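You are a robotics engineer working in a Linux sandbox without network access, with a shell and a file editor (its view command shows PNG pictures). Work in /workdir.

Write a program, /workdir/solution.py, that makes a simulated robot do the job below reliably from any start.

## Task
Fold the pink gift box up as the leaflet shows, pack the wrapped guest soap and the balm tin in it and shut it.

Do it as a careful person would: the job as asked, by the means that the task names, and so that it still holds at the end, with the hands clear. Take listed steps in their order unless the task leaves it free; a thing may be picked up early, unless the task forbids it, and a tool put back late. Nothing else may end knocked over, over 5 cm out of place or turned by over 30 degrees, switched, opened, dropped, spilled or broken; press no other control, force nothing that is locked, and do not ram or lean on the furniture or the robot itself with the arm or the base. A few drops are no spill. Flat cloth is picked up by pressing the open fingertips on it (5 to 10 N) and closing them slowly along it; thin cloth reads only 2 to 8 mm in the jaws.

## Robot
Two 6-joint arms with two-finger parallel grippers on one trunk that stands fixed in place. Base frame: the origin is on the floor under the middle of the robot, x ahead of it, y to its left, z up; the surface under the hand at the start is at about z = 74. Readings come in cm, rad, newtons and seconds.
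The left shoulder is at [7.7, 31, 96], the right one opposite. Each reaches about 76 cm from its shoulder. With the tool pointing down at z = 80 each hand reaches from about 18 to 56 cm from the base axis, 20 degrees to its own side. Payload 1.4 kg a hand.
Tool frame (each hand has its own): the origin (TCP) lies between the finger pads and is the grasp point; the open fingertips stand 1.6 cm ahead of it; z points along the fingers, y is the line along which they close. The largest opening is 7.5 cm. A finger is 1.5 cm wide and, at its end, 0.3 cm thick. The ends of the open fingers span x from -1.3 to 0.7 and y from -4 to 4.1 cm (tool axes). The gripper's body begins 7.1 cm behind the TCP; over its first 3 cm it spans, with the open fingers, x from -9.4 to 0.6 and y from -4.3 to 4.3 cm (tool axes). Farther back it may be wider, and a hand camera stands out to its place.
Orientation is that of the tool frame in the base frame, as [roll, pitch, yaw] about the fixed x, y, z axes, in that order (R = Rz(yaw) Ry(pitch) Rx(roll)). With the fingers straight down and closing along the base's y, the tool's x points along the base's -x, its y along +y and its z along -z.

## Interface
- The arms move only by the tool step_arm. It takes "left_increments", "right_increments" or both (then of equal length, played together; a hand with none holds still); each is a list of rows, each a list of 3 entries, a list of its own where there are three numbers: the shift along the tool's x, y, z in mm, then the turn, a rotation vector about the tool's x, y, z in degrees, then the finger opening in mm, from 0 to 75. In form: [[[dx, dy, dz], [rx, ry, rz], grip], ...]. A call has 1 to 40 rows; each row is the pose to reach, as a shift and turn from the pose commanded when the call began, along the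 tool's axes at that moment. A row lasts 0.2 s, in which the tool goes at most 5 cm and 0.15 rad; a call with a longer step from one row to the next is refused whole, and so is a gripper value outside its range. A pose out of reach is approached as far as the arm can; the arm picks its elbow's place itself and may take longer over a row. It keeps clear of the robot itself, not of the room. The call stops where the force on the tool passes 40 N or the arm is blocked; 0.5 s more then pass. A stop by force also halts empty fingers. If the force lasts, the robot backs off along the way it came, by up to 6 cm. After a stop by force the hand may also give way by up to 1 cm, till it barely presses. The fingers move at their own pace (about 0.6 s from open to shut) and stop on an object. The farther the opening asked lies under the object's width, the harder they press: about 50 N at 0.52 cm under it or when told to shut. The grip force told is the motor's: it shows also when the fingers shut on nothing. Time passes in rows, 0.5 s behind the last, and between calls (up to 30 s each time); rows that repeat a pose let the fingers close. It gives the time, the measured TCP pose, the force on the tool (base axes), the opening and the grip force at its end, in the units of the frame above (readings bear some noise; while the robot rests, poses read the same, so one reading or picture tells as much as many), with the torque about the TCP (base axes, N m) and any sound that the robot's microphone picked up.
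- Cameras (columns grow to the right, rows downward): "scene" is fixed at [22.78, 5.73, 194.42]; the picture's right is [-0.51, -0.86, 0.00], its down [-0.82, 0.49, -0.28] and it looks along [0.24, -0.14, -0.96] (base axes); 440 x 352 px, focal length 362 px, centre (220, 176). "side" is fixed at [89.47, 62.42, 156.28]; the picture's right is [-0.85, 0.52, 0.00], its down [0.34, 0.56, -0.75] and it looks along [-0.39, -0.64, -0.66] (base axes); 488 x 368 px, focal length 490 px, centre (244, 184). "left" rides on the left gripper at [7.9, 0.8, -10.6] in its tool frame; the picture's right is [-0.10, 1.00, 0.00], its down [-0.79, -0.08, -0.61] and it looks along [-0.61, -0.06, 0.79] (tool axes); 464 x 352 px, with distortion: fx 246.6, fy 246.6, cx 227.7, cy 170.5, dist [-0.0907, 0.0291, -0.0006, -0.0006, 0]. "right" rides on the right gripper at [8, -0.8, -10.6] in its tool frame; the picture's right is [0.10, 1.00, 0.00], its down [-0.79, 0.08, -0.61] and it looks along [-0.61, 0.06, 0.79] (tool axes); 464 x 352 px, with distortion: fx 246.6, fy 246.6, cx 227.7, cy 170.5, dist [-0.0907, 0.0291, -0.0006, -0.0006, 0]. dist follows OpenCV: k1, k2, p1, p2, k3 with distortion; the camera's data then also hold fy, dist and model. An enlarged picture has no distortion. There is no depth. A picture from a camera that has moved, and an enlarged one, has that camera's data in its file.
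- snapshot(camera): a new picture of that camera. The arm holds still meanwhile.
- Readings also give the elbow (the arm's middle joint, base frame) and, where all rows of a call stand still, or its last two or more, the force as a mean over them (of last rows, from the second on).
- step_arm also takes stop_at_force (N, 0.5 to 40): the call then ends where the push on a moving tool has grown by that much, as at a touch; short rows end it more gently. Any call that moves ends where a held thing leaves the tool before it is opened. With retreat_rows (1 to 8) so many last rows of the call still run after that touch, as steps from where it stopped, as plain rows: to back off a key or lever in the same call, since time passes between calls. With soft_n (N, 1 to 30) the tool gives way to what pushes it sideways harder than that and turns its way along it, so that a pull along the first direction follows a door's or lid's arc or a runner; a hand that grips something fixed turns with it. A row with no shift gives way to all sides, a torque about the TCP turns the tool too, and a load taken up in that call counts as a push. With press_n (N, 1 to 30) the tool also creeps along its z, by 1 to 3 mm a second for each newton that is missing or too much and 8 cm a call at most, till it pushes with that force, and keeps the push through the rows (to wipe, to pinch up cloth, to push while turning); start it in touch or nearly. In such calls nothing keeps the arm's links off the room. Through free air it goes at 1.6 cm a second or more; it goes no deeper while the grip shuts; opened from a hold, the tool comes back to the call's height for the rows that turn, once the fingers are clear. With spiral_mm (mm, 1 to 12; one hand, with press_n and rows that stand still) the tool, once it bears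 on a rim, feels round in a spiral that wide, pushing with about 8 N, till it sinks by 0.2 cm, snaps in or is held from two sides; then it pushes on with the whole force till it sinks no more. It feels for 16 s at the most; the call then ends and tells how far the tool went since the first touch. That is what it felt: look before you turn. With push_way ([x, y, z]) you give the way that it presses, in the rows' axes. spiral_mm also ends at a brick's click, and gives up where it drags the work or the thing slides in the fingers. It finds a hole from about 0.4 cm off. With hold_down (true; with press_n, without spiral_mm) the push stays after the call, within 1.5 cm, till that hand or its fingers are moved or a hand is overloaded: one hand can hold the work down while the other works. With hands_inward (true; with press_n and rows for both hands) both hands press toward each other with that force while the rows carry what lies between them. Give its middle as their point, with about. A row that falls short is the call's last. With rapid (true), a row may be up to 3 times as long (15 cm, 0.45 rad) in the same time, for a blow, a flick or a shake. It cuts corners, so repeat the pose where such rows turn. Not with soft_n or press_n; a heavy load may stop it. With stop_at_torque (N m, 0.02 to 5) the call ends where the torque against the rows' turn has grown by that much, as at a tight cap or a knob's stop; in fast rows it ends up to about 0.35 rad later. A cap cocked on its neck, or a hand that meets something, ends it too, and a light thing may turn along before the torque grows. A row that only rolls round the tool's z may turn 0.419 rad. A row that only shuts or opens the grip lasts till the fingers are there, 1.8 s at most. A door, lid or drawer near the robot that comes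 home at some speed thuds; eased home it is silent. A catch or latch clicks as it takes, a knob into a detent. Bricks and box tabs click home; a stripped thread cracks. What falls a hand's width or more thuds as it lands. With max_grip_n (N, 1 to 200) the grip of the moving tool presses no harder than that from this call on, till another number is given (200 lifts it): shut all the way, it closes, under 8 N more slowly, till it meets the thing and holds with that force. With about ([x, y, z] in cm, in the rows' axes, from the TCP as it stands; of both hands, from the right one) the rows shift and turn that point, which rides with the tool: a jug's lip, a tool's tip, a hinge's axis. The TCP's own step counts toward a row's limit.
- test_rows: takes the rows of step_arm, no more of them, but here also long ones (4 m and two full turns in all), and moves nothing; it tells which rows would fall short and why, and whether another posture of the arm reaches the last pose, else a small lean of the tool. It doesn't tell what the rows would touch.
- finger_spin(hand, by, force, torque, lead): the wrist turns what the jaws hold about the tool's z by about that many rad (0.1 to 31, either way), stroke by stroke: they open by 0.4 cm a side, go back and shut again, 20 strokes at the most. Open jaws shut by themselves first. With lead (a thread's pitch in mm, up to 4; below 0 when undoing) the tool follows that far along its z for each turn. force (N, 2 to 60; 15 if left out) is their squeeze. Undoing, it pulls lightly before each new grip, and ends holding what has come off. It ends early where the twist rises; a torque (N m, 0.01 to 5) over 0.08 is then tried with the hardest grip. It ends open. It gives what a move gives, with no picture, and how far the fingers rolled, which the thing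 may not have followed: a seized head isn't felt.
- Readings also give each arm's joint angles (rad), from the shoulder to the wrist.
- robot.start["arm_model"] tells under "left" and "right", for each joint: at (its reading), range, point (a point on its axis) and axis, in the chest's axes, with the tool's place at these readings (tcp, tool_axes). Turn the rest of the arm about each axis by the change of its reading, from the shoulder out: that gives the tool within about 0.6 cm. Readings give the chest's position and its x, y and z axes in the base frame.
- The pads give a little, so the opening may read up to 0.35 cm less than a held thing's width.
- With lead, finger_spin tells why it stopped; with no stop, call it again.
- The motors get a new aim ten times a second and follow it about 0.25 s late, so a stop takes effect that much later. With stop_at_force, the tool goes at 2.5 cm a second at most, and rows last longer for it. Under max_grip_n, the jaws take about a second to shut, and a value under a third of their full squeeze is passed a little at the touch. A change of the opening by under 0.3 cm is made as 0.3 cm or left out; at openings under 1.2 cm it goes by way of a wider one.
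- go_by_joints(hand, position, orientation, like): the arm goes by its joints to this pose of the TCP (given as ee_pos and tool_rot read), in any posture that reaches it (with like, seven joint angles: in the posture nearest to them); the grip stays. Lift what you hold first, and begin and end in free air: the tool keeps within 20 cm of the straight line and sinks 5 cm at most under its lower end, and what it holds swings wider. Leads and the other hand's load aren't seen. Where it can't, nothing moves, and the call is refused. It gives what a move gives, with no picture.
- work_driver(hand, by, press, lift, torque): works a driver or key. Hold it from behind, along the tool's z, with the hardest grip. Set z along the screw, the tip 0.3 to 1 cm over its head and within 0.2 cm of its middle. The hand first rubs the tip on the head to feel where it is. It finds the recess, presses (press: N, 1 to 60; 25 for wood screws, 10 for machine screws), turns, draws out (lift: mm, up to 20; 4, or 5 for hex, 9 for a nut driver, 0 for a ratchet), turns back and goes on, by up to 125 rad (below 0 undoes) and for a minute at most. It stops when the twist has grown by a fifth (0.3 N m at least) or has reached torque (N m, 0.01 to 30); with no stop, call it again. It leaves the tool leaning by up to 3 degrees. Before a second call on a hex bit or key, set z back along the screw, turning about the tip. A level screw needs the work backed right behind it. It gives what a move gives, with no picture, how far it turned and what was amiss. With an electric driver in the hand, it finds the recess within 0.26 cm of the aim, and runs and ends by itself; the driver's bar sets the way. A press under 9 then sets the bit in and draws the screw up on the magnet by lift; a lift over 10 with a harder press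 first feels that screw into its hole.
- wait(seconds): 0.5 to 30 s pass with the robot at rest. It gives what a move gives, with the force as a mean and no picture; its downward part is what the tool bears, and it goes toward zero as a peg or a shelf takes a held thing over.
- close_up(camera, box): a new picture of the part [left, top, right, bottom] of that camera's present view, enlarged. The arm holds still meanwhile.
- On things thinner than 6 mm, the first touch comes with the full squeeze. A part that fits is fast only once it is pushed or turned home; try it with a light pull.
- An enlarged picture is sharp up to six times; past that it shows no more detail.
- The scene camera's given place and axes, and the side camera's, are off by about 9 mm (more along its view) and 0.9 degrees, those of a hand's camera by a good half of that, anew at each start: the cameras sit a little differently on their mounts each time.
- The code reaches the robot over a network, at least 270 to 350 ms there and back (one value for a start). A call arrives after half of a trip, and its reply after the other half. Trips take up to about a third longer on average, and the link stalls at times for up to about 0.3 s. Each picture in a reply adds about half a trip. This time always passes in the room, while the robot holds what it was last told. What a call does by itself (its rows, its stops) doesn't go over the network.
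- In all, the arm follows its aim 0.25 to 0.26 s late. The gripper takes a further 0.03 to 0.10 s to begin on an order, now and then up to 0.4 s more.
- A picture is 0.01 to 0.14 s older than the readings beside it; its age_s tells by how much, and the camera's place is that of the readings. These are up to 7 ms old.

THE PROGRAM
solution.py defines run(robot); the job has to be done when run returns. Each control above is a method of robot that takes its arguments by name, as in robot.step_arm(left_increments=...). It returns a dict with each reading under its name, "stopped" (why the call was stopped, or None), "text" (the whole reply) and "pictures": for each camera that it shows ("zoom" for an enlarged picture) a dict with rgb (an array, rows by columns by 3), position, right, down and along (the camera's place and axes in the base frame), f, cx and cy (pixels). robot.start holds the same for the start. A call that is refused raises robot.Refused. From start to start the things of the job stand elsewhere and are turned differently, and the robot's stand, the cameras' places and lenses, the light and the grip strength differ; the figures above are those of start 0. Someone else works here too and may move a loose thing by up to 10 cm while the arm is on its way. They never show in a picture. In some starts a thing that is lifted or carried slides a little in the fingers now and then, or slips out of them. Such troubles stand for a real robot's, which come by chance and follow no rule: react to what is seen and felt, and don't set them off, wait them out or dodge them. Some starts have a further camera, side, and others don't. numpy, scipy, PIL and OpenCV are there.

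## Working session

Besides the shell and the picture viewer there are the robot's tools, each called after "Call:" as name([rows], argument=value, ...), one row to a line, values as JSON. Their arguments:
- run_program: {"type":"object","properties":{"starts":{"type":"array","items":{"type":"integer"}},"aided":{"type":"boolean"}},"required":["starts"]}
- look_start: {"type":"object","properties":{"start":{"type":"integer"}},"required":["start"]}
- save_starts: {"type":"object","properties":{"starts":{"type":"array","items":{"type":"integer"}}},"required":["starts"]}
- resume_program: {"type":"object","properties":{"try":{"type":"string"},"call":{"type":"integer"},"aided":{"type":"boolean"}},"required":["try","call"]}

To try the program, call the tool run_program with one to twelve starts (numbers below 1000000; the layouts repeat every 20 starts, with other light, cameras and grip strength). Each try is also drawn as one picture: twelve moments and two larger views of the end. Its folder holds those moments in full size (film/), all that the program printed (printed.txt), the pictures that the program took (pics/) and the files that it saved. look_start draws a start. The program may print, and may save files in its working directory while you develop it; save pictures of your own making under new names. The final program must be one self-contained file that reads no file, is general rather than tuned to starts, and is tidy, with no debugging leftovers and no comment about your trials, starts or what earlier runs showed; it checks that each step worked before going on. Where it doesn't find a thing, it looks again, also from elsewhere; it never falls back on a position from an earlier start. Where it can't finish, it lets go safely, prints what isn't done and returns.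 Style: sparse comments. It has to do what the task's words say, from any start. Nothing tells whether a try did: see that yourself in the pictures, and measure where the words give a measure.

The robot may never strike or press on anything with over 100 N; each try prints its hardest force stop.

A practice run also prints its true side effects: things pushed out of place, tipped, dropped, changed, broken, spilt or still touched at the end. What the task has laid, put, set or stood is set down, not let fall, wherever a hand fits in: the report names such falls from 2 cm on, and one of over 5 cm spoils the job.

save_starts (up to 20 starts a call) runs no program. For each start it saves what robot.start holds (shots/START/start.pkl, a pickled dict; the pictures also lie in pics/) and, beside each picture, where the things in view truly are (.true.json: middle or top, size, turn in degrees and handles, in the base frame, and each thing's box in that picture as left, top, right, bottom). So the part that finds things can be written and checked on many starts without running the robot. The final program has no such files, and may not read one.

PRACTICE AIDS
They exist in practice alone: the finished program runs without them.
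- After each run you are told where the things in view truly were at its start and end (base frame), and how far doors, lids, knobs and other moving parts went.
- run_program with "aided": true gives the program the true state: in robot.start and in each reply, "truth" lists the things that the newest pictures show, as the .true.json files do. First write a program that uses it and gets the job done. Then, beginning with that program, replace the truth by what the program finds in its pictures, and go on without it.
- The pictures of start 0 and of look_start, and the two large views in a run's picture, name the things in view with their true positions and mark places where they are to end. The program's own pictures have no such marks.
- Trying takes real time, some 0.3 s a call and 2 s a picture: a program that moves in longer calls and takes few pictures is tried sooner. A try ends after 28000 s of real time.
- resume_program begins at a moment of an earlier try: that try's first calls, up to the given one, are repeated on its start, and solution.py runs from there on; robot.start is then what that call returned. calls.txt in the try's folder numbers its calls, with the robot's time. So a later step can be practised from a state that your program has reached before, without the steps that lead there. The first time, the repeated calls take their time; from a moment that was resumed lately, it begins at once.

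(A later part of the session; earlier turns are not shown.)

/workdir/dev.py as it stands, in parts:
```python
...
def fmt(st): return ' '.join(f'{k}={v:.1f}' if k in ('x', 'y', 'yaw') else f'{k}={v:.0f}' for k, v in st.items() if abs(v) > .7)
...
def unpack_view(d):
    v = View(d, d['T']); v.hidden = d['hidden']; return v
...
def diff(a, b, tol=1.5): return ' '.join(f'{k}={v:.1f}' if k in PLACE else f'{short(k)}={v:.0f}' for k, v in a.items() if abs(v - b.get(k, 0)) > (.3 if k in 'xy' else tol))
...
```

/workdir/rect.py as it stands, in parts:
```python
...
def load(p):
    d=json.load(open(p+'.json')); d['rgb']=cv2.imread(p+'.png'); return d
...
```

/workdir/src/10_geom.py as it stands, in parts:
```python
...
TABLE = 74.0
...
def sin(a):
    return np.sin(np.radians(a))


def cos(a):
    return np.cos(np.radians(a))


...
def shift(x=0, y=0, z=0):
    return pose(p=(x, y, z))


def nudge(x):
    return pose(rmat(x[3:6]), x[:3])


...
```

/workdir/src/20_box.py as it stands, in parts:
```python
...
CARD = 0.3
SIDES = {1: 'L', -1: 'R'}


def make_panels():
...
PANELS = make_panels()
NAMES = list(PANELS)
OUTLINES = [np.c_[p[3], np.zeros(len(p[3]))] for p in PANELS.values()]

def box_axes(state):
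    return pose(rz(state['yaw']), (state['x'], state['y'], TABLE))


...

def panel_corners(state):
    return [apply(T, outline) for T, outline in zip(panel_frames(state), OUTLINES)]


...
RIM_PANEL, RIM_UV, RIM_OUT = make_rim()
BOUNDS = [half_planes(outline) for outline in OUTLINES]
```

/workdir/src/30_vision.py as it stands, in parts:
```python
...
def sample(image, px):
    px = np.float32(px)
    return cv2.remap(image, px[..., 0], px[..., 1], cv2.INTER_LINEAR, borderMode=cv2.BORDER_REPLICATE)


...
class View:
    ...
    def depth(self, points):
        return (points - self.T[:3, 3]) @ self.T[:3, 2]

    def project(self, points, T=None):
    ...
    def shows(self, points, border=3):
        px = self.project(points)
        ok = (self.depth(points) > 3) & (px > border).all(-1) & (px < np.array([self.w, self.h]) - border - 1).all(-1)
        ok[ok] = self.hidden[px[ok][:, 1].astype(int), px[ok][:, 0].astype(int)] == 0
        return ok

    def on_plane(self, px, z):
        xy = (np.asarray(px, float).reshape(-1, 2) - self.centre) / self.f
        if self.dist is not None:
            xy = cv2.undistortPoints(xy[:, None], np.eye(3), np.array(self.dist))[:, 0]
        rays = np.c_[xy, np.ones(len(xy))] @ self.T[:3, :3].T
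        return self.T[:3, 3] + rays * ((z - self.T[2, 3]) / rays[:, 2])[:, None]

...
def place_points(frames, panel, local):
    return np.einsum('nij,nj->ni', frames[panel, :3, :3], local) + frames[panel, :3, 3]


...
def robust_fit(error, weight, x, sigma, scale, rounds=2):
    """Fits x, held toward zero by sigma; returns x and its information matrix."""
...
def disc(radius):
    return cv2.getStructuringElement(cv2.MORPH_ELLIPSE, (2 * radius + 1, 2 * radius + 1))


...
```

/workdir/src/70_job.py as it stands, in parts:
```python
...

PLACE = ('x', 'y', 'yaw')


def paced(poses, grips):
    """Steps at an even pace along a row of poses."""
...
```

```bash
cd /workdir && cat src/80_steps.py dev.py
```

```text
# ---------------------------------------------------------------- the job

STATIONS = {'back': (39, -15, -100), 'front': (41, -13, -62), 'sides': (38, -21, 0), 'gifts': (36, -6, 0), 'lid': (40, -14, 0)}


def side_of(name):
    return 1 if name[-1] == 'L' else -1


def far_spots(k):
    return floor_spots((-2, 0), (-2 * k, -5 * k))


class Job(Bench):
    def __init__(self, rig, blank, table):
        super().__init__(rig, blank, table)
        self.done, self.tries = set(), Counter()
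        self.gifts = {gift.name: gift for gift in (Gift('tin', (5, 5, 1.8), (0.3, -3.7), range(0, 360, 20)),
                                                   Gift('soap', (7, 4.5, 2), (0.3, 3.2), (0, 180)))}

    def next_step(self):
        """The first step that the box still needs, as a method and what it works on."""
        s = self.state
        if max(s[name] for name in NAMES if 'ear' in name) < 40:
            for wall in 'back', 'front':
                if s[wall] > 72:
                    self.done.add(wall)
                if s[wall] < 25:
                    return self.raise_wall, wall
                if s[wall] < 55 or wall not in self.done:
                    return self.crease_wall, wall
        for side in 'LR':
            for ear in 'front ear' + side, 'back ear' + side:
                if s[ear] < 68 and s['outer' + side] < 25:
                    return self.fold_ear, ear
        for side in 'LR':
            if s['outer' + side] < 25:
                return self.raise_side, 'outer' + side
            if s['top' + side] + s['inner' + side] < 150:
                return self.roll_side, 'inner' + side
            if 'top' + side not in self.done:
                return (self.lock_side, 'top' + side) if 'inner' + side in self.done else (self.pinch_side, 'inner' + side)
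        for name in self.gifts:
            if name not in self.done:
                return self.pack, name
        if s['lid'] < 30:
            for wing in 'wingL', 'wingR':
                if s[wing] < 78:
                    return self.fold_wing, wing
            return self.lower_lid, 'lid'
        if s['tuck'] < 38:
            return self.crease_tuck, 'tuck'
        if s['lid'] < 68:
            return self.tuck_in, 'tuck'
        if s['lid'] < 88:
            return self.press_lid, 'lid'

    def run(self):
        while self.next_step():
            step, name = self.next_step()
            self.tries[step.__name__, name] += 1
            if self.tries[step.__name__, name] > 3:
                raise Trouble('%s (%s) did not work' % (step.__name__.replace('_', ' '), name))
            try:
                step(name)
            except Trouble as trouble:
                print('Trying again, as', trouble)
                self.back_off()
            self.observe()

    def ready(self, task, station):
        """Moves the box where a task has room; returns the task."""
        self.bring(lambda state: [task(state)], STATIONS[station])
        return task(self.state)

    def wall_tasks(self, state, name):
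        """The tasks that raise the back or the front wall and crease it."""
        state = {**state, 'back': min(state['back'], 80)}
        k = 1 if state['yaw'] < 0 else -1
        worker, v, near, clear = {
            'back': (self.right, 0, floor_spots((0, -2, -3.5), (0,)), floor_spots((-3.2, -3.9), (-4, -1, 2))),
            'front': (self.hand(k), 2.5 * k, floor_spots((-2, 0, 2.5), (-2 * k,)), floor_spots((1, 2.5), (-3 * k,)))}[name]
        over, flat = wall_ways({**state, name: state[name] if state[name] > 25 else 45}, name, 1.2 * v)
        return [Task(worker, raise_ways(state, name, v), near), Task(worker, over + flat, clear, len(over), 13)][int(state[name] > 25):]

    def raise_wall(self, name):
        self.bring(lambda state: self.wall_tasks(state, name), STATIONS[name])
        self.work(self.wall_tasks(self.state, name)[0], **{name: 45})

    def raise_side(self, name):
        k = side_of(name)
        self.work(self.ready(lambda s: Task(self.hand(k), raise_ways(s, name), far_spots(k)), 'sides'), **{name: 45})

    def crease_wall(self, name):
        """Presses a raised wall nearly flat, so that it stays upright."""
        task = self.ready(lambda state: self.wall_tasks(state, name)[-1], name)
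        steps = self.begin(task)
        self.expect(**{name: 141})
        self.follow(task.worker, steps[:task.held - 1], feel=True)
        self.let_go()
        self.rest(self.rig.other(task.worker))
        self.expect(**{name: 88})
        self.follow(task.worker, steps[task.held - 1:])

    def fold_ear(self, name):
        k = side_of(name)
        self.work(self.ready(lambda s: Task(self.hand(k), ear_ways(s, name), far_spots(k)), 'sides'), True, **{name: 82})

    def roll_side(self, name):
        """Rolls a raised side over its ears and eases its tabs into the slots; the first side needs the walls stood up."""
        k, first = side_of(name), not self.done & {'topL', 'topR'}

        def task(state):
            before = upright_ways({**state, 'front': 90}, k) if first else []
            return Task(self.hand(k), before + roll_ways({**state, 'front': 90, 'back': 90}, k), -k * np.array([2, 4, 6]), force=14)

        task = self.ready(task, 'sides')
        worker, steps = task.worker, self.begin(task)
        if first:
            count = len(upright_ways(self.state, k)) - 1
            self.follow(worker, steps[:count], 0.6)
            self.expect(front=90, back=90)
            self.go(worker, steps[count])
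            steps = steps[count + 1:]
        self.expect(**{part + name[-1]: 90 for part in ('outer', 'top', 'inner', 'front ear', 'back ear')})
        self.follow(worker, steps, 0.6)
        self.squeeze(worker, steps[-1].pose, name)
        self.let_go()

    def squeeze(self, arm, T, name):
        """Pinches a rolled wall shut and eases off, so that its tabs drop into the slots."""
        self.rig.heard, shut = '', 0
        for _ in range(5):
            self.rig.play({arm: [Step(T, 0)] * 6}, max_grip_n=200)
            shut += arm.width < 1.05
            self.rig.play({arm: [Step(T, 0, -3 * UP)] * 5}, max_grip_n=10)
            self.rig.play({arm: [Step(T, 0, -5 * UP)] * 5}, max_grip_n=4)
            if shut > 1 or 'click' in self.rig.heard:
                break
        self.rig.play({arm: [Step(T, 2.8)] * 3}, max_grip_n=200)
        self.must({arm: [Step(shift(z=7) @ T)]})
        self.done |= {name, 'tabs' + name[-1]} if 'click' in self.rig.heard else {name}

    def pinch_side(self, name):
        worker = self.hand(side_of(name))
        (pinch,), _ = choose(worker, [astride(self.state, side_of(name))], self.in_the_way(worker))
        self.go(worker, Step(shift(z=7) @ pinch.pose, 2.8))
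        self.must({worker: [Step(pinch.pose)]}, pace=1.0)
        self.squeeze(worker, pinch.pose, name)

    def lock_side(self, name):
        """Presses a rolled wall down till its tabs click home."""
        k = side_of(name)
        worker = self.hand(k)
        (press,), _ = choose(worker, [strip_way(self.state, k)], self.in_the_way(worker))
        self.go(worker, Step(shift(z=1.5) @ press.pose, 0))
        self.rig.heard = ''
        self.must({worker: [Step(press.pose)]}, pace=0.7)
        for share in 0.2, 0.65, 0.85, 1.0:
            if not self.rig.move({worker: [Step(press.pose, 0, share * press.force)]}):
                break
        if 'click' in self.rig.heard or 'tabs' + name[-1] in self.done:
            self.done.add(name)
        self.done.discard('inner' + name[-1])
        self.must({worker: [Step(press.pose), Step(shift(z=3) @ press.pose)]})

    def grip_costs(self, arm, poses, gift, state, rises):
        """For each grip and turn, the strain of the hand at these poses and so far above them."""
        room = [rooms(arm, shift(z=rise) @ poses.reshape(-1, 4, 4), gift.size[1] + 0.8, [state]) for rise in rises]
        room[0][2] = room[-1][2]
        return strain(np.min(room, 0)).reshape(poses.shape[:2])

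    def pack(self, name):
        """Takes a gift from where it lies and sets it down in the box."""
        gift = self.gifts[name]
        self.find(gift)
        arm = min(self.rig.arms, key=lambda arm: self.grip_costs(arm, gift.picks(), gift, self.state, (0, 5)).min() - 0.2 * arm.side)
        cost = GRIP_COST + self.grip_costs(arm, gift.picks(), gift, self.state, (0, 5)).min(1)
        good = cost < cost.min() + 0.6
        self.bring(lambda s: [Task(arm, [Way(gift.places(s)[good].reshape(-1, 4, 4), [s], gift.size[1] + 0.8)])], STATIONS['gifts'])
        self.rest(self.rig.other(arm))
        self.go(arm, Step(shift(z=6) @ self.trip(arm, gift)[0], 7.2))
        self.find(gift, arm)
        pick, path, place = self.trip(arm, gift)
        self.must({arm: [Step(shift(z=3.5) @ pick, 7.2)]}, free=True)
        self.settle(arm, [], Step(shift(z=3.5) @ pick, 7.2))
        self.must({arm: [Step(pick)]}, pace=0.8, hold=2)
        try:
            self.must({arm: [Step(pick, 0)]}, hold=7, max_grip_n=30)
            for poses in path[:1], path[1:], [shift(z=-0.4) @ place]:
                if abs(arm.width - gift.size[1]) > 0.6:
                    raise Trouble('the %s was not held' % name)
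                self.must({arm: [Step(T) for T in poses]}, pace=2.5 if len(poses) > 1 else 0.9, hold=2)
            self.must({arm: [Step(shift(z=-0.2) @ place, gift.size[1] + 0.8)]}, hold=4)
        finally:
            self.rig.play({arm: [arm.step]}, max_grip_n=200)
        self.must({arm: [Step(shift(z=9) @ place)]}, pace=1.2)
        gift.pose = box_axes(self.state) @ shift(*gift.berth, CARD)
        self.done.add(name)

    def trip(self, arm, gift):
        """The hand's pose to pick a gift, its poses on the way to the box and its pose to set the gift down."""
        picks, places = gift.picks(), gift.places(self.state)
        first, last = self.grip_costs(arm, picks, gift, self.state, (0, 5)), self.grip_costs(arm, places, gift, self.state, (0, 4, 9))
        roll = abs(arm.joints(picks)[0][:, :, None, 5] - arm.joints(places)[0][:, None, :, 5])
        cost, options = GRIP_COST[:, None, None] + first[:, :, None] + last[:, None] + 0.05 * roll ** 2, []
        for g, i, j in zip(*np.unravel_index(np.argsort(cost, axis=None)[:25], cost.shape)):
            path = ferry(picks[g, i], places[g, j], self.state)
            room = rooms(arm, path, gift.size[1], [self.state], self.in_the_way(arm))
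            options.append((cost[g, i, j] + strain(room.min(1)), (picks[g, i], path, places[g, j])))
        return min(options, key=lambda option: option[0])[1]

    def fold_wing(self, name):
        k = side_of(name)
        self.work(self.ready(lambda s: Task(self.hand(k), wing_ways(s, k), k * np.array([-5, -2.5, 0])), 'lid'), True, **{name: 90})

    def closing(self, state):
        """The three tasks that shut the lid."""
        return [Task(self.right, ways, rim_spots(1)) for ways in (
            lower_ways(state, 2), tuck_ways({**state, 'lid': 48}, 3), tuck_in_ways({**state, 'lid': 46, 'tuck': 53}, 2))]

    def lower_lid(self, _):
        self.bring(self.closing, STATIONS['lid'])
        self.work(self.closing(self.state)[0], True, lid=48, wingL=90, wingR=90)

    def crease_tuck(self, _):
        self.work(Task(self.right, tuck_ways(self.state, 3), rim_spots(1)), True, lid=46, tuck=53)

    def tuck_in(self, _):
        self.work(Task(self.right, tuck_in_ways(self.state, 2), rim_spots(1)), lid=91, tuck=88)

    def press_lid(self, _):
        steps, _ = choose(self.right, lid_ways(self.state), self.in_the_way(self.right))
        self.go(self.right, steps[0])
        self.expect(lid=91, tuck=88)
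        self.follow(self.right, steps[1:])


# ---- development harness (not part of the final program)
import pickle, os, sys, time
np.set_printoptions(precision=2, suppress=True, linewidth=170)
GIFT_NAMES = {'soap': 'wrapped guest soap', 'tin': 'balm tin'}
def say(*a, **k):
    with open('log.txt', 'a') as f: print(*a, **k, file=f)
class Spy:
    def __init__(s, robot):
        s._r = robot; s.start = robot.start; s.Refused = robot.Refused; s.n = 0; s.T = {}; s.log = []; s.clock = 0; s.seen(robot.start)
    def seen(s, r):
        for t in r.get('truth', []) or []: s.T[t['name'].replace('pink gift box', 'box').strip()] = dict(t, n=s.n)
        s.clock = r.get('clock', s.clock)
    def __getattr__(s, name):
        def f(**kw):
            r = getattr(s._r, name)(**kw); s.n += 1; s.seen(r); s.last = r
            if name in ('step_arm', 'wait'):
                for l in r['text'].split('\n'):
                    if l.strip() and not l.startswith(('clock', 'left_', 'right_', 'chest', 'right joints', 'left joints')) and 'so far' not in l: say(f' [{s.n}]>>', l.replace('out of reach, approached as far as the arm can','OOR').replace('; the commanded pose is now the measured one','')[:110], end=' ')
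            if 'box' in s.T:
                with open('trace.txt', 'a') as f: f.write(f"{s.n} {s.clock:.0f} {name} " + fmt(s.truth()) + ''.join(' | %s %s %.0f' % (k[-4:], np.array(s.T[k]['centre']), s.T[k]['yaw']) for k in GIFT_NAMES.values() if k in s.T) + ''.join(' | %s w%.2f g%.0f %s' % (a, r.get(a + '_width', 0), r.get(a + '_gripper_force', 0), np.array(r.get(a + '_ee_pos', [0])).round(1)) for a in ('left', 'right')) + '\n')
            return r
        return f
    def angles(s):
        short = lambda k: k[4:].replace('left ', 'L').replace('right ', 'R').replace(' wall', '').replace('wall ', '').replace('front ear', 'fe').replace('back ear', 'be').replace('lid ', '').replace(' flap', '')
        return ' '.join(f"{short(k)}={t['now']:.0f}" + ('?' if t['n'] < s.n - 1 else '') for k, t in s.T.items() if 'now' in t and abs(t['now']) > .7)
    def truth(s):
        b = s.T['box']; st = dict(x=b['centre'][0], y=b['centre'][1], yaw=wrap(b['yaw'] + 90))
        for k, t in s.T.items():
            if 'now' in t:
                w = k[4:].split(); side = {'left': 'L', 'right': 'R'}.get(w[0], '')
                if side: w = w[1:]
                nm = ' '.join(w[:2]) if 'ear' in w else 'top' if 'top' in w else 'wing' if 'wing' in w else 'tuck' if 'tuck' in w else w[0]
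                if nm + side in PANELS: st[nm + side] = t['now']
        F = panel_frames(dict(st, x=0, y=0, yaw=0)); A = [0j]; B = [complex(*b['centre'][:2])]
        for k, i, c in (('lid', 'lid', (17.92, 0)), ('left inner wall', 'innerL', (0, 19.66)), ('right inner wall', 'innerR', (0, -19.66)), ('left outer wall', 'outerL', (0, 12.24)), ('right outer wall', 'outerR', (0, -12.24)), ('front wall', 'front', (-9.05, 0)), ('back wall', 'back', (9.05, 0))):
            t = s.T.get('box ' + k)
            if t and t['n'] == b['n'] and i in ('outerL', 'outerR', 'front', 'back'): A.append(complex(*apply(F[NAMES.index(i)], (*c, 0))[:2])); B.append(complex(*t['centre'][:2]))
        if len(A) > 2:
            A = np.array(A); B = np.array(B); r = np.sum((B - B.mean()) * np.conj(A - A.mean())); st['yaw'] += np.clip(wrap(np.degrees(np.angle(r)) - st['yaw']), -.5, .5)
        return st
    def box(s):
        st = s.truth(); T = s.T['gauge']['T'] @ box_axes(st)
        return dict(st, x=T[0, 3], y=T[1, 3], yaw=np.degrees(np.arctan2(T[1, 0], T[0, 0])))
    def set_gauge(s, box): s.T['gauge'] = dict(T=box_axes(box) @ inv(box_axes(s.truth())))
def freeze(o):
    d = dict(o.__dict__); d.pop('robot', None); d.pop('rig', None); d.pop('table', None); return d
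def ck_key(rig): return ' '.join('%.2f' % v for a in rig.arms for v in np.insert(a.q, 2, 0))
def checkpoint(name, rig, **extra):
    arms = [dict(freeze(a), step=a.step.__dict__) for a in rig.arms]
    d = {k: v for k, v in freeze(rig).items() if k not in ('left', 'right', 'arms')}
    pickle.dump(dict(arms=arms, rig=d, extra=extra, n=rig.robot.n, T=rig.robot.T), open(f'ck_{name}.pkl', 'wb'))
    open(f'ck_{name}.key', 'w').write(ck_key(rig))
    pass
def restore(path, robot):
    c = pickle.load(open(path, 'rb')); rig = Rig.__new__(Rig); rig.__dict__.update(c['rig']); rig.robot = robot
    arms = []
    for d in c['arms']:
        a = Arm.__new__(Arm); a.__dict__.update(d); a.step = Step(**a.step); a.skews = np.cross(np.eye(3), a.axes[:, None]); arms.append(a)
    rig.left, rig.right = rig.arms = tuple(arms); robot.n = c['n']; robot.T = {**c['T'], **robot.T}
    return rig, c['extra']
def tipin(arm, state): return (inv(box_axes(state)) @ arm.now())[:3, 3]
def fmt(st): return ' '.join(f'{k}={v:.1f}' if k in ('x', 'y', 'yaw') else f'{k}={v:.0f}' for k, v in st.items() if abs(v) > .7)
def tell(steps, room, state=None, every=1):
    B = inv(box_axes(state)) if state else np.eye(4)
    for s, r in list(zip(steps, room))[::every]:
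        T = B @ s.pose; z = T[:3, 2]; tilt = np.degrees(np.arccos(-z[2])); az = np.degrees(np.arctan2(z[1], z[0]))
        S = (rz(az) @ ry(-tilt) @ DOWN).T @ T[:3, :3]
        print('  p%5.1f%6.1f%5.1f az%5.0f tilt%3.0f spin%5.0f' % (*T[:3, 3], az, tilt, np.degrees(np.arctan2(S[1, 0], S[0, 0]))), np.minimum(r, 2).round(1))
class FakeRobot:
    Refused = Exception
    def __init__(s, st): s.start = st

def thaw(cls, d):
    o = cls.__new__(cls); o.__dict__.update(d); return o
def pack_view(v): return dict(rgb=v.rgb, T=v.T, f=v.f, dist=v.dist, cx=v.centre[0] + .5, cy=v.centre[1] + .5, hidden=v.hidden)
def unpack_view(d):
    v = View(d, d['T']); v.hidden = d['hidden']; return v
def short(k): return k.replace('front ear', 'fe').replace('back ear', 'be').replace('outer', 'o').replace('inner', 'i').replace('top', 't').replace('wing', 'w')
def diff(a, b, tol=1.5): return ' '.join(f'{k}={v:.1f}' if k in PLACE else f'{short(k)}={v:.0f}' for k, v in a.items() if abs(v - b.get(k, 0)) > (.3 if k in 'xy' else tol))
class Dev(Job):
    use_truth = True; stop = None; tag = ''
    def true_state(s): return {**dict.fromkeys(NAMES[1:], 0.), **s.rig.robot.box()}
    def observe(s):
        views = s.views(); r = s.rig.robot; truth = s.true_state()
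        pickle.dump(dict(tag=s.tag, seen=s.seen, expected=s.state, truth=truth, views=[pack_view(v) for v in views], gifts=s.true_gifts()), open(f'obs_{r.n:04d}.pkl', 'wb'))
        if s.use_truth: new = truth
        else:
            new = s.estimate(views); err = {k: new[k] - truth[k] for k in new}
            say('\n   err', ' '.join(f'{short(k)}={v:.1f}' for k, v in err.items() if abs(v) > (.2 if k in 'xy' else .8 if k == 'yaw' else 4)), end='')
        say('\n  =>', diff(truth, s.seen), f'[n{r.n} t{r.clock:.0f}]'); s.state = s.seen = new; s.ck()
    def confirm(s):
        pts = np.concatenate(panel_corners(s.state)); c = (pts.min(0) + pts.max(0)) / 2
        views = [s.rig.look_down(c, 10 + 1.8 * norm(pts - c, axis=1).max()), *map(s.rig.look, s.rig.arms)]; truth = s.true_state()
        pickle.dump(dict(tag=s.tag, seen=s.seen, expected=s.state, truth=truth, views=[pack_view(v) for v in views], gifts=s.true_gifts()), open(f'con_{s.rig.robot.n:04d}.pkl', 'wb'))
        if norm(place_of(truth) - place_of(s.seen)) > 1.5 and s.use_truth: say('MOVED', diff(truth, s.seen), end=' '); raise Trouble('the box has moved')
    def true_gifts(s):
        r = s.rig.robot
        return {k: r.T['gauge']['T'] @ pose(rz(r.T[n]['yaw']), np.r_[r.T[n]['centre'][:2], r.T[n]['foot_top_z'][0]]) for k, n in GIFT_NAMES.items() if n in r.T}
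    def find(s, gift, arm=None):
        if arm is None:
            guess = s.true_gifts().get(gift.name, shift(40, 22, 74.4)); pts = apply(guess, cuboid((-9, 9), (-9, 9), (0,)))
            s.go(s.left, watch_step(s.left, pts, s.state, s.in_the_way(s.left), s.rig.scene_pose[:3, 3], 0, 65))
            views = [s.rig.look_down(guess[:3, 3], 40), s.rig.look(s.left)]
        else: views = [s.rig.look(arm)]
        pickle.dump(dict(name=gift.name, truth=s.true_state(), views=[pack_view(v) for v in views], gifts=s.true_gifts()), open(f'gift_{s.rig.robot.n:04d}.pkl', 'wb'))
        gift.pose = s.true_gifts()[gift.name]; say(' gift', gift.pose[:3, 3].round(1), end='')
    def next_step(s):
        n = Job.next_step(s); s.tag = n and n[0].__name__ + ' ' + n[1]
        if s.stop and s.tag and s.tag.startswith(s.stop): raise Trouble('stop')
        if n and getattr(s, 'said', None) != (s.tag, s.rig.robot.n): s.said = (s.tag, s.rig.robot.n); say('#', s.tag, end=' ')
        return n
    def drag(s, place): say('drag', np.round(place), end=' '); Job.drag(s, place)
    def carry(s, place): say('carry', np.round(place), end=' '); Job.carry(s, place)
    def begin(s, task):
        room = s.plan(task)[2]; say('room', room[:-1].min(0).round(1), room[-1].round(1), end=' '); return Job.begin(s, task)
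    def follow(s, worker, steps, pace=.8, feel=False):
        s.following = (worker, s.true_state())
        try: Job.follow(s, worker, steps, pace, feel)
        finally: s.following = None
    following = None
    def must(s, paths, **o):
        try: Job.must(s, paths, **o)
        finally:
            if s.following:
                t = s.true_state(); name = s.tag.split(' ', 1)[1]; keys = {'inner': ['outer' + name[-1], 'top' + name[-1], name], 'lid': ['lid', 'tuck'], 'tuck': ['lid', 'tuck']}.get(name.rstrip('LR'), [name])
                say('/'.join('%.0f' % t[k] for k in keys), end=' ')
    def back_off(s): say('\n  !! back off', end=' '); Job.back_off(s)
    def ck(s):
        d = {k: v for k, v in s.__dict__.items() if k in ('state', 'seen', 'done', 'tries')}
        checkpoint(f'{s.rig.robot.n:04d}', s.rig, job=d, gifts={k: g.pose for k, g in s.gifts.items()})
def resume(robot, path, cls=None):
    robot = Spy(robot); rig, ex = restore(glob.glob('/workdir/runs/' + path)[-1], robot)
    rig.stopped = ''; d = pickle.load(open(sorted(glob.glob('/workdir/runs/*_' + path.split('/')[0].split('_')[-1] + '/table.pkl'))[-1], 'rb')); table = Table([unpack_view(v) for v in d['views']], d['blank']); job = (cls or Dev)(rig, ex['job']['state'], table); job.__dict__.update(ex['job'])
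    for k, T in ex['gifts'].items(): job.gifts[k].pose = T
    return job
def fresh(robot, cls=None):
    robot = Spy(robot); rig = Rig(robot); first = rig.look_down(); rig.rest(); cal = Calibration(rig); blank = cal.run()
    robot.set_gauge(blank); first.T = rig.scene_pose; views = [first, rig.look_down()]; say('cal misfit %.2f' % cal.misfit, fmt(blank), 'gauge', twist(robot.T['gauge']['T']))
    pickle.dump(dict(views=[pack_view(v) for v in views], blank=blank), open('table.pkl', 'wb'))
    job = (cls or Dev)(rig, blank, Table(views, blank)); job.ck(); return job
def finish(job):
    try: job.run(); print('DONE', end=' '); job.rest(*job.rig.arms)
    except Trouble as t: print('FAILED', t, end=' ')
    print(job.tag, f't={job.rig.robot.clock:.0f} n={job.rig.robot.n} cpu={time.process_time():.0f}', {k: v for k, v in job.tries.items() if v > 1})
import glob
def auto_resume(robot, run='*', cls=None):
    q = np.array([*robot.start['left_joint angles'], *robot.start['right_joint angles']])
    fs = sorted(glob.glob(f'/workdir/runs/{run}/ck_*.key'))[::-1]; f = min(fs, key=lambda f: round(abs(np.array(open(f).read().split(), float) - q).max(), 2))
    say('resumed', f); return resume(robot, f[len('/workdir/runs/'):-3] + 'pkl', cls)
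```

```bash
cd /workdir && cat env.py && ls runs/*/obs_*.pkl | wc -l && ls runs/*/con_*.pkl | wc -l && ls runs/*/gift_*.pkl | wc -l && df -h /workdir | tail -1 && cat > t40.py <<'EOF'
from env import *
import sys
def draw(v, st, col, im=None):
    im = v.rgb.copy() if im is None else im
    for c in panel_corners(st): cv2.polylines(im, [np.int32(v.project(c)*8)], True, col, 1, cv2.LINE_AA, 3)
    return im
if __name__ == '__main__':
    rows=[]
    for f in sys.argv[1:]:
        d=pickle.load(open('runs/'+f+'.pkl','rb')); vs=[unpack_view(v) for v in d['views']]
        print(f, d['tag'], fmt(d['truth']))
        rows.append(np.hstack([np.where(v.hidden[...,None]>0, v.rgb//2+np.uint8([0,0,100]), v.rgb) for v in vs]))
    cv2.imwrite('v/a.png', np.vstack(rows)[...,::-1])
EOF
ls runs/082_start1/ | grep obs_ | tr '\n' ' '
```

```text
import glob,pickle,json,time,re,os,sys
for f in sorted(glob.glob('/workdir/src/[1-8]*.py')): exec(open(f).read())
exec(open('/workdir/dbg.py').read()); exec(open('/workdir/dev.py').read())
S0=pickle.load(open('/workdir/shots/0/start.pkl','rb'))
219
102
12
/dev/vda        252G  3.3G   78G   4% /
obs_0059.pkl obs_0075.pkl obs_0091.pkl obs_0107.pkl obs_0148.pkl obs_0182.pkl obs_0201.pkl obs_0244.pkl obs_0278.pkl obs_0296.pkl obs_0324.pkl obs_0353.pkl obs_0372.pkl obs_0404.pkl obs_0432.pkl obs_0452.pkl obs_0480.pkl obs_0520.pkl obs_0538.pkl obs_0579.pkl obs_0593.pkl obs_0634.pkl obs_0670.pkl obs_0683.pkl obs_0705.pkl obs_0730.pkl obs_0761.pkl obs_0789.pkl obs_0814.pkl obs_0844.pkl obs_0874.pkl obs_0907.pkl obs_0923.pkl 
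```

```bash
cd /workdir && python t40.py 082_start1/obs_0201 082_start1/obs_0432 082_start1/obs_0634 082_start1/obs_0874
```

```text
082_start1/obs_0201 raise_wall front back=82 lid=4 tuck=1 back earL=-17 back earR=-17 x=40.8 y=-13.8 yaw=-69.1
082_start1/obs_0432 fold_ear front earR front=74 back=72 lid=4 tuck=1 front earL=87 back earL=92 topL=1 front earR=86 back earR=-17 x=38.9 y=-21.0
082_start1/obs_0634 raise_side outerR front=89 back=88 lid=2 tuck=1 front earL=90 back earL=90 outerL=90 topL=90 innerL=90 front earR=86 back earR=90 wingR=-2 outerR=45 topR=6 innerR=1 x=36.9 y=-15.8 yaw=-2.1
082_start1/obs_0874 crease_tuck tuck front=91 back=90 lid=48 tuck=52 front earL=90 back earL=90 wingL=90 outerL=90 topL=90 innerL=90 front earR=90 back earR=90 wingR=90 outerR=90 topR=92 innerR=87 x=42.3 y=-16.4 yaw=-13.3
```

View /workdir/v/a.png

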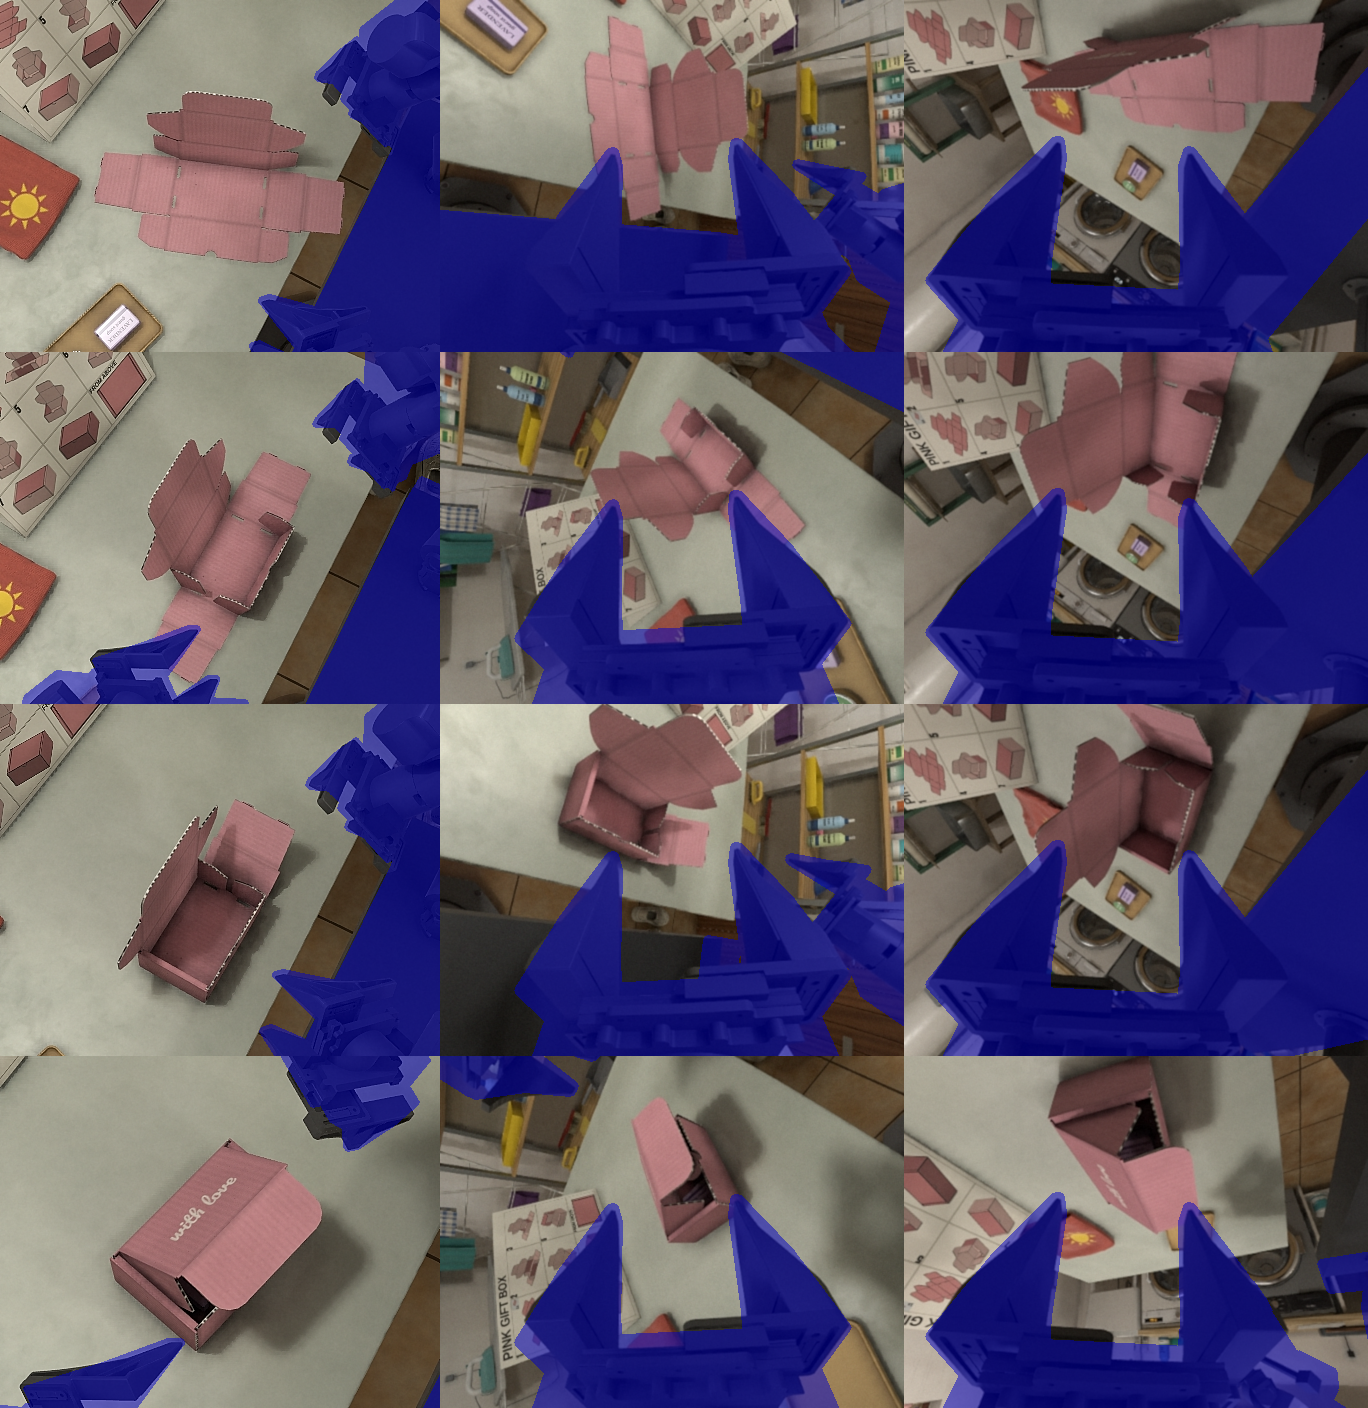

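```bash
cd /workdir && cp -r src src_082 && python - <<'EOF'
import re
p='src/20_box.py'; s=open(p).read()
old=s[s.index('def box_axes'):s.index('def panel_corners')]
new='''def hinge(pivot, axis):
    """The generator of turns about a line."""
    K = np.zeros((4, 4))
    K[:3, :3], K[:3, 3] = np.cross(np.eye(3), axis), np.cross(pivot, axis)
    return K


def turned(K, angle):
    angle = np.radians(angle)[..., None, None]
    return np.eye(4) + np.sin(angle) * K + (1 - np.cos(angle)) * (K @ K)


HINGES = {name: hinge((*pivot, 0), (*axis, 0)) for name, (_, pivot, axis, _) in PANELS.items()}
SPINDLE = hinge((0, 0, 0), (0, 0, 1))


def box_axes(state):
    x, y, yaw = np.broadcast_arrays(*(state[key] for key in PLACE))
    T = turned(SPINDLE, yaw)
    T[..., 0, 3], T[..., 1, 3], T[..., 2, 3] = x, y, TABLE
    return T


def panel_frames(state):
    """For each panel, the map from the flat blank to the base frame; a state of arrays gives many at once."""
    frames = {None: box_axes(state) @ shift(z=CARD / 2)}
    for name, (parent, *_) in PANELS.items():
        frames[name] = frames[parent] @ turned(HINGES[name], state.get(name, 0))
    return np.stack(np.broadcast_arrays(*(frames[name] for name in NAMES)), -3)


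'''
s=s.replace(old,new).replace("SIDES = {1: 'L', -1: 'R'}\n","SIDES = {1: 'L', -1: 'R'}\nPLACE = ('x', 'y', 'yaw')\n")
open(p,'w').write(s)
p='src/70_job.py'; s=open(p).read(); s=s.replace("PLACE = ('x', 'y', 'yaw')\n\n\n","\n",1); open(p,'w').write(s)
EOF
cat > src/35_track.py <<'EOF'
# ---------------------------------------------------------------- seeing the box in any state of folding

def make_creases():
    """For each point of the rim, the panel whose crease it lies on; 0 for a cut edge."""
    crease = np.zeros(len(RIM_PANEL), int)
    for i, (parent, pivot, axis, outline) in list(enumerate(PANELS.values()))[1:]:
        along, across = np.array(axis), np.array([-axis[1], axis[0]])
        ends = [p @ along for p in np.array(outline) if abs((p - pivot) @ across) < 0.01]
        crease[np.isin(RIM_PANEL, (i, NAMES.index(parent))) & (abs((RIM_UV - pivot) @ across) < 0.01)
               & (RIM_UV @ along > min(ends) - 0.1) & (RIM_UV @ along < max(ends) + 0.1)] = i
    return crease


RIM_CREASE = make_creases()
EDGE = np.nonzero((RIM_CREASE != RIM_PANEL) | (RIM_PANEL == 0))[0]


class Sight:
    """What a view tells about the box: where card is, and how sharply the picture changes across any line."""

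    def __init__(self, view):
        self.view, self.start = view, view.T
        R, G, B = cv2.split(cv2.GaussianBlur(np.float32(view.rgb), (0, 0), 0.7) + 12)
        red, clear = np.log(R / G), view.hidden == 0
        gate = np.clip((np.log(B / G) + 0.3) / 0.15, 0, 1) * np.clip((0.95 - red) / 0.2, 0, 1) * np.clip((R - B) / 6, 0, 1)
        card = cv2.morphologyEx(np.clip((red - 0.12) / 0.14, 0, 1) * gate, cv2.MORPH_CLOSE, disc(1))
        self.evidence = (2 * card - 1) * np.clip((R - 30) / 20, 0, 1) * clear
        dx, dy = (cv2.Sobel(np.dstack([np.log(R + 10), 1.5 * red]), -1, *d, scale=1 / 8) for d in ((1, 0), (0, 1)))
        near = cv2.dilate(card, disc(2)) * cv2.erode(np.uint8(clear), disc(1))
        relief = np.dstack([(a * b).sum(2) for a, b in ((dx, dx), (dx, dy), (dy, dy))])
        relief *= (near / (relief[..., 0] + relief[..., 2] + 0.04 ** 2))[..., None]
        self.fine, self.wide = (cv2.GaussianBlur(relief, (0, 0), blur) for blur in (0.8, 2.0))

    @staticmethod
    def across(relief, px, normal):
        xx, xy, yy = np.moveaxis(sample(relief, px), -1, 0)
        return xx * normal[..., 0] ** 2 + 2 * xy * normal[..., 0] * normal[..., 1] + yy * normal[..., 1] ** 2

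    def edges(self, state, which):
        """For many states, the rim's points in their panels and in the picture, their normals and their visible lengths."""
        view, frames, panel = self.view, panel_frames(state).reshape(-1, len(NAMES), 4, 4), RIM_PANEL[which]
        eyes = (inv(frames) @ view.T[:, 3])[..., :3]
        uv, out, eye = RIM_UV[which], RIM_OUT[which], eyes[:, panel]
        cut_shows = (np.sum((eye[..., :2] - uv) * out, -1) > 0) & (RIM_CREASE[which] == 0)
        local = np.dstack([uv + 0 * eye[..., :2], np.where(cut_shows, 0, np.sign(eye[..., 2]) * CARD / 2)])
        axes = frames[:, panel, :3]
        points = np.sum(axes[..., :3] * local[:, :, None], -1) + axes[..., 3]
        px = view.project(points)
        along = view.project(points + 0.05 * (axes[..., 1] * out[:, :1] - axes[..., 0] * out[:, 1:])) - px
        length = norm(along, axis=-1) + 1e-9
        rays, shown = np.float32(np.swapaxes(points - view.T[:3, 3], 1, 2)), view.shows(points)
        short = 1 - 0.35 / norm(rays, axis=1)
        for i, (normals, limits) in enumerate(BOUNDS):
            d, e = np.float32(np.swapaxes(frames[:, i, :3, :3], 1, 2)) @ rays, np.float32(eyes[:, i, :, None])
            t = -e[:, 2] / (d[:, 2] + 1e-9)
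            beyond = np.float32(normals) @ (e[:, :2] + t[:, None] * d[:, :2]) - np.float32(limits)[:, None]
            shown &= (beyond.max(1) > 0.1) | (t < 0) | (t > short) | (panel == i) | (RIM_CREASE[which] == i) & (i > 0)
        fold = np.sum(axes[..., 2] * frames[:, RIM_CREASE[which], :3, 2], -1)
        sharp = np.where(RIM_CREASE[which] > 0, np.clip(0.9 - fold, 0, 0.5), 1)
        return local, px, along[..., ::-1] * (1, -1) / length[..., None], 10 * length * shown * sharp

    def shadow(self, corners):
        """The pixels that panels with these corners cover."""
        mask = np.zeros(self.evidence.shape, np.uint8)
        for outline in np.split(np.int32(8 * self.view.project(corners).clip(-2000, 2000)), CORNER_SPLITS):
            cv2.fillConvexPoly(mask, outline, 1, shift=3)
        return mask

    def score(self, state):
        """How well each of many states agrees with the picture."""
        _, px, normal, length = self.edges(state, EDGE[::2])
        sharp = np.minimum(self.across(self.wide, px, normal), 0.55)
        cover = [cv2.sumElems(self.evidence * self.shadow(corners))[0] for corners in all_corners(state)]
        return 2 * np.sum(length * (sharp - 0.25), 1) / 0.3 + np.array(cover) / 4

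    def match(self, state, reach):
        """Pairs the edges that should show with those found; returns their misfit, as a function, and their weights."""
        local, px, normal, length = (a[0] for a in self.edges(state, EDGE))
        keep = (length > 0.3) | (length == length.max())
        panel, local, px, normal = RIM_PANEL[EDGE][keep], local[keep], px[keep], normal[keep]
        steps = np.arange(-reach - 1, reach + 2)
        sharp = self.across(self.fine, px[:, None] + steps[:, None] * normal[:, None], normal[:, None])
        best = steps[np.argmax(sharp * (1 - 0.5 * (steps / (reach + 1)) ** 2), 1)]
        peak = np.maximum(sharp - 0.5 * sharp.max(1, keepdims=True), 0) * (abs(steps - best[:, None]) <= 3) + 1e-9
        seen = px + (peak @ steps / peak.sum(1))[:, None] * normal

        def error(frames, x):
            return np.sum((self.view.project(place_points(frames, panel, local), self.start @ nudge(x)) - seen) * normal, 1)

        return error, np.clip(sharp.max(1) / 0.4 - 0.4, 0, 1) * np.minimum(length[keep] / 4, 1)


CORNER_PANEL = np.repeat(np.arange(len(NAMES)), [len(outline) for outline in OUTLINES])
CORNER_SPLITS = np.nonzero(np.diff(CORNER_PANEL))[0] + 1


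def all_corners(state):
    frames = panel_frames(state).reshape(-1, len(NAMES), 4, 4)[:, CORNER_PANEL, :3]
    return np.sum(frames[..., :3] * np.concatenate(OUTLINES)[:, None], -1) + frames[..., 3]


class Tracker:
    """Finds the state of the box in a view from above and others, given the last one seen and the one expected."""

    def __init__(self, views, seen, expected, free):
        self.sights, self.seen, self.expected, self.free = [Sight(view) for view in views], seen, expected, free
        self.slips = np.zeros((len(views), 6))

    def best(self, states):
        score = sum(sight.score(states) for sight in self.sights)
        for name in self.free:
            odd = np.minimum(abs(states[name] - self.expected[name]), 3 + abs(states[name] - self.seen[name]))
            score = score - 8 * np.log1p((odd / 8) ** 2)
        i = np.argmax(score)
        return score[i], {key: float(value[i] if np.ndim(value) else value) for key, value in states.items()}

    def slide(self, state, yaws, reach):
        """The state moved to where its shadow covers the card seen from above best."""
        sight, floor = self.sights[0], box_axes(state)[:3, 3]
        evidence, best = cv2.resize(sight.evidence, None, fx=0.25, fy=0.25, interpolation=cv2.INTER_AREA), (-np.inf,)
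        pad = int(reach * sight.view.f / sight.view.depth(floor) / 4) + 1
        evidence = cv2.copyMakeBorder(evidence, *[pad] * 4, cv2.BORDER_CONSTANT, value=-0.2)
        for yaw, corners in zip(yaws, all_corners({**state, 'yaw': yaws})):
            shape = cv2.resize(np.float32(sight.shadow(corners)), None, fx=0.25, fy=0.25, interpolation=cv2.INTER_AREA)
            _, top, _, at = cv2.minMaxLoc(cv2.matchTemplate(evidence, shape, cv2.TM_CCORR))
            best = max(best, (top - 0.2 * abs(yaw - state['yaw']), yaw, at))
        x, y, _ = sight.view.on_plane(sight.view.project(floor) + 4 * (np.array(best[2]) - pad), TABLE)[0]
        return {**state, 'x': x, 'y': y, 'yaw': best[1]}

    def scan(self, state, names):
        for name in names:
            low = -4 if name in ('front', 'back', 'outerL', 'outerR') else -28
            state = self.best({**state, name: np.r_[state[name], np.arange(low, 112, 7)]})[1]
        return state

    def refine(self, state, reaches):
        keys, start = [*PLACE, *self.free], state
        sigma = np.r_[3, 3, 10, [10] * len(self.free), [0.02] * 3, [0.0002] * 3, ([0.3] * 3 + [0.012] * 3) * (len(self.sights) - 1)]
        x = np.r_[np.zeros(len(keys)), self.slips.ravel()]

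        def unpack(x):
            return {**start, **{key: start[key] + d for key, d in zip(keys, x)}}, x[len(keys):].reshape(-1, 6)

        def error(x):
            state, slips = unpack(x)
            frames = panel_frames(state)
            return np.concatenate([error(frames, slip) for error, slip in zip(errors, slips)])

        for reach in reaches:
            errors, weights = zip(*(sight.match(state, reach) for sight in self.sights))
            x, _ = robust_fit(error, np.concatenate(weights), x, sigma, 0.4 + reach / 4, 1)
            state, self.slips = unpack(x)
            for sight, slip in zip(self.sights, self.slips):
                sight.view.T = sight.start @ nudge(slip)
        return state

    def run(self):
        seen, expected = self.seen, self.expected
        changed = [name for name in self.free if abs(expected[name] - seen[name]) > 8]
        yaws = np.arange(min(seen['yaw'], expected['yaw']) - 30, max(seen['yaw'], expected['yaw']) + 31, 3)
        starts = []
        for state in [expected] + [{**expected, **{name: seen[name] for name in changed}}] * bool(changed):
            moved = self.slide(state, yaws, 16)
            starts += [state, self.slide(moved, moved['yaw'] + np.arange(-3, 3.1, 1), 3)]
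        state = self.best({key: np.array([start[key] for start in starts]) for key in expected})[1]
        state = self.scan(state, changed)
        state = self.refine(state, (10, 6, 4))
        if len(changed) > 1:
            shares = np.random.default_rng(0).uniform(-0.1, 1.1, (len(changed), min(5 ** len(changed), 100)))
            state = self.best({**state, **{name: np.r_[state[name], seen[name] + t * (expected[name] - seen[name])]
                                           for name, t in zip(changed, shares)}})[1]
        state = self.refine(self.scan(state, self.free), (6, 4, 3))
        return state

    def misfit(self, state):
        """The share of the box's shadow in which the view from above shows no card."""
        sight = self.sights[0]
        inside = sight.evidence[cv2.erode(sight.shadow(all_corners(state)[0]), disc(2)) > 0]
        return (np.sum(inside < -0.5) + 50) / (np.sum(abs(inside) > 0.5) + 50)


EOF
cat > t41.py <<'EOF'
from env import *
from t40 import draw
cv2.setNumThreads(1)
def free_of(d):
    t=d['seen']; free=list(NAMES[1:])
    for s in 'LR':
        if t['top'+s]>86 and t['outer'+s]>86 and t['inner'+s]>80: free=[n for n in free if not (n[-1]==s and 'wing' not in n)]
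    return free
def one(f, show=False):
    d=pickle.load(open(f,'rb')); vs=[unpack_view(v) for v in d['views']]; t=time.time()
    tr=Tracker(vs,d['seen'],d['expected'],free_of(d)); st=tr.run(); t=time.time()-t
    err={k:st[k]-d['truth'][k] for k in st}
    if show: return d,vs,st,tr
    return f,d['tag'],err,d['truth'],t,tr.misfit(st),tr.slips
if __name__=='__main__':
    from multiprocessing import Pool
    fs=sorted(sum((glob.glob('runs/'+p+'.pkl') for p in sys.argv[1].split(',')),[]))[::int(sys.argv[2]) if len(sys.argv)>2 else 1]
    res=Pool(2).map(one,fs); pickle.dump(res,open('res41.pkl','wb')); n=0
    for f,tag,err,tru,t,mis,sl in res:
        big={k:v for k,v in err.items() if abs(v)>(.3 if k in 'xy' else 1.2 if k=='yaw' else 4 if k in('front','back','lid') else 10)}
        if big:
            n+=1
            if n<40: print(f[5:-4].replace('start','').replace('obs_',''),tag[:16],'m%.2f'%mis,' '.join(f'{short(k)}{v:+.1f}' if k in PLACE else f'{short(k)}{v:+.0f}({tru[k]:.0f})' for k,v in big.items()))
    print(n,'of',len(res),'time %.1f'%np.mean([r[4] for r in res]),'misfit',np.percentile([r[5] for r in res],[50,90,100]))
    print('p80',' '.join(f'{short(k)}={np.percentile([abs(r[2][k]) for r in res],80):.2f}' for k in res[0][2]))
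EOF
export OMP_NUM_THREADS=1 OPENBLAS_NUM_THREADS=1; python t41.py '082_start1/obs*'
```

```text
multiprocessing.pool.RemoteTraceback: 
"""
Traceback (most recent call last):
  File "/workdir/t41.py", line 11, in one
    tr=Tracker(vs,d['seen'],d['expected'],free_of(d)); st=tr.run(); t=time.time()-t
                                                          ~~~~~~^^
  File "<string>", line 165, in run
  File "<string>", line 110, in best
  File "<string>", line 110, in <genexpr>
  File "<string>", line 71, in score
  File "<string>", line 58, in edges
ValueError: operands could not be broadcast together with shapes (2,406,3) (406,2,3) 
"""

The above exception was the direct cause of the following exception:

Traceback (most recent call last):
  File "/workdir/t41.py", line 18, in <module>
    res=Pool(2).map(one,fs); pickle.dump(res,open('res41.pkl','wb')); n=0
ValueError: operands could not be broadcast together with shapes (2,406,3) (406,2,3) 
```

```bash
cd /workdir && sed -i 's/frames\[:, RIM_CREASE\[which\], :3, 2\]/frames[..., :3, 2][:, RIM_CREASE[which]]/' src/35_track.py && export OMP_NUM_THREADS=1 OPENBLAS_NUM_THREADS=1; python t41.py '082_start1/obs*' 2>&1 | tail -40
```

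```text
082_1/0201 raise_wall front m0.00 tuck+11(1)
082_1/0579 roll_side innerL m0.01 tL+13(80) iL-15(99)
082_1/0907 tuck_in tuck m0.04 lid+5(70) tuck-13(101)
082_1/0923 press_lid lid m0.05 wL-12(90)
4 of 33 time 0.7 misfit [0.   0.07 0.13]
p80 front=1.37 back=1.23 lid=2.27 tuck=1.64 feL=1.98 beL=2.11 wL=2.23 oL=2.23 tL=1.75 iL=1.18 feR=1.75 beR=1.33 wR=1.81 oR=1.58 tR=1.27 iR=1.61 x=0.07 y=0.12 yaw=0.32
```

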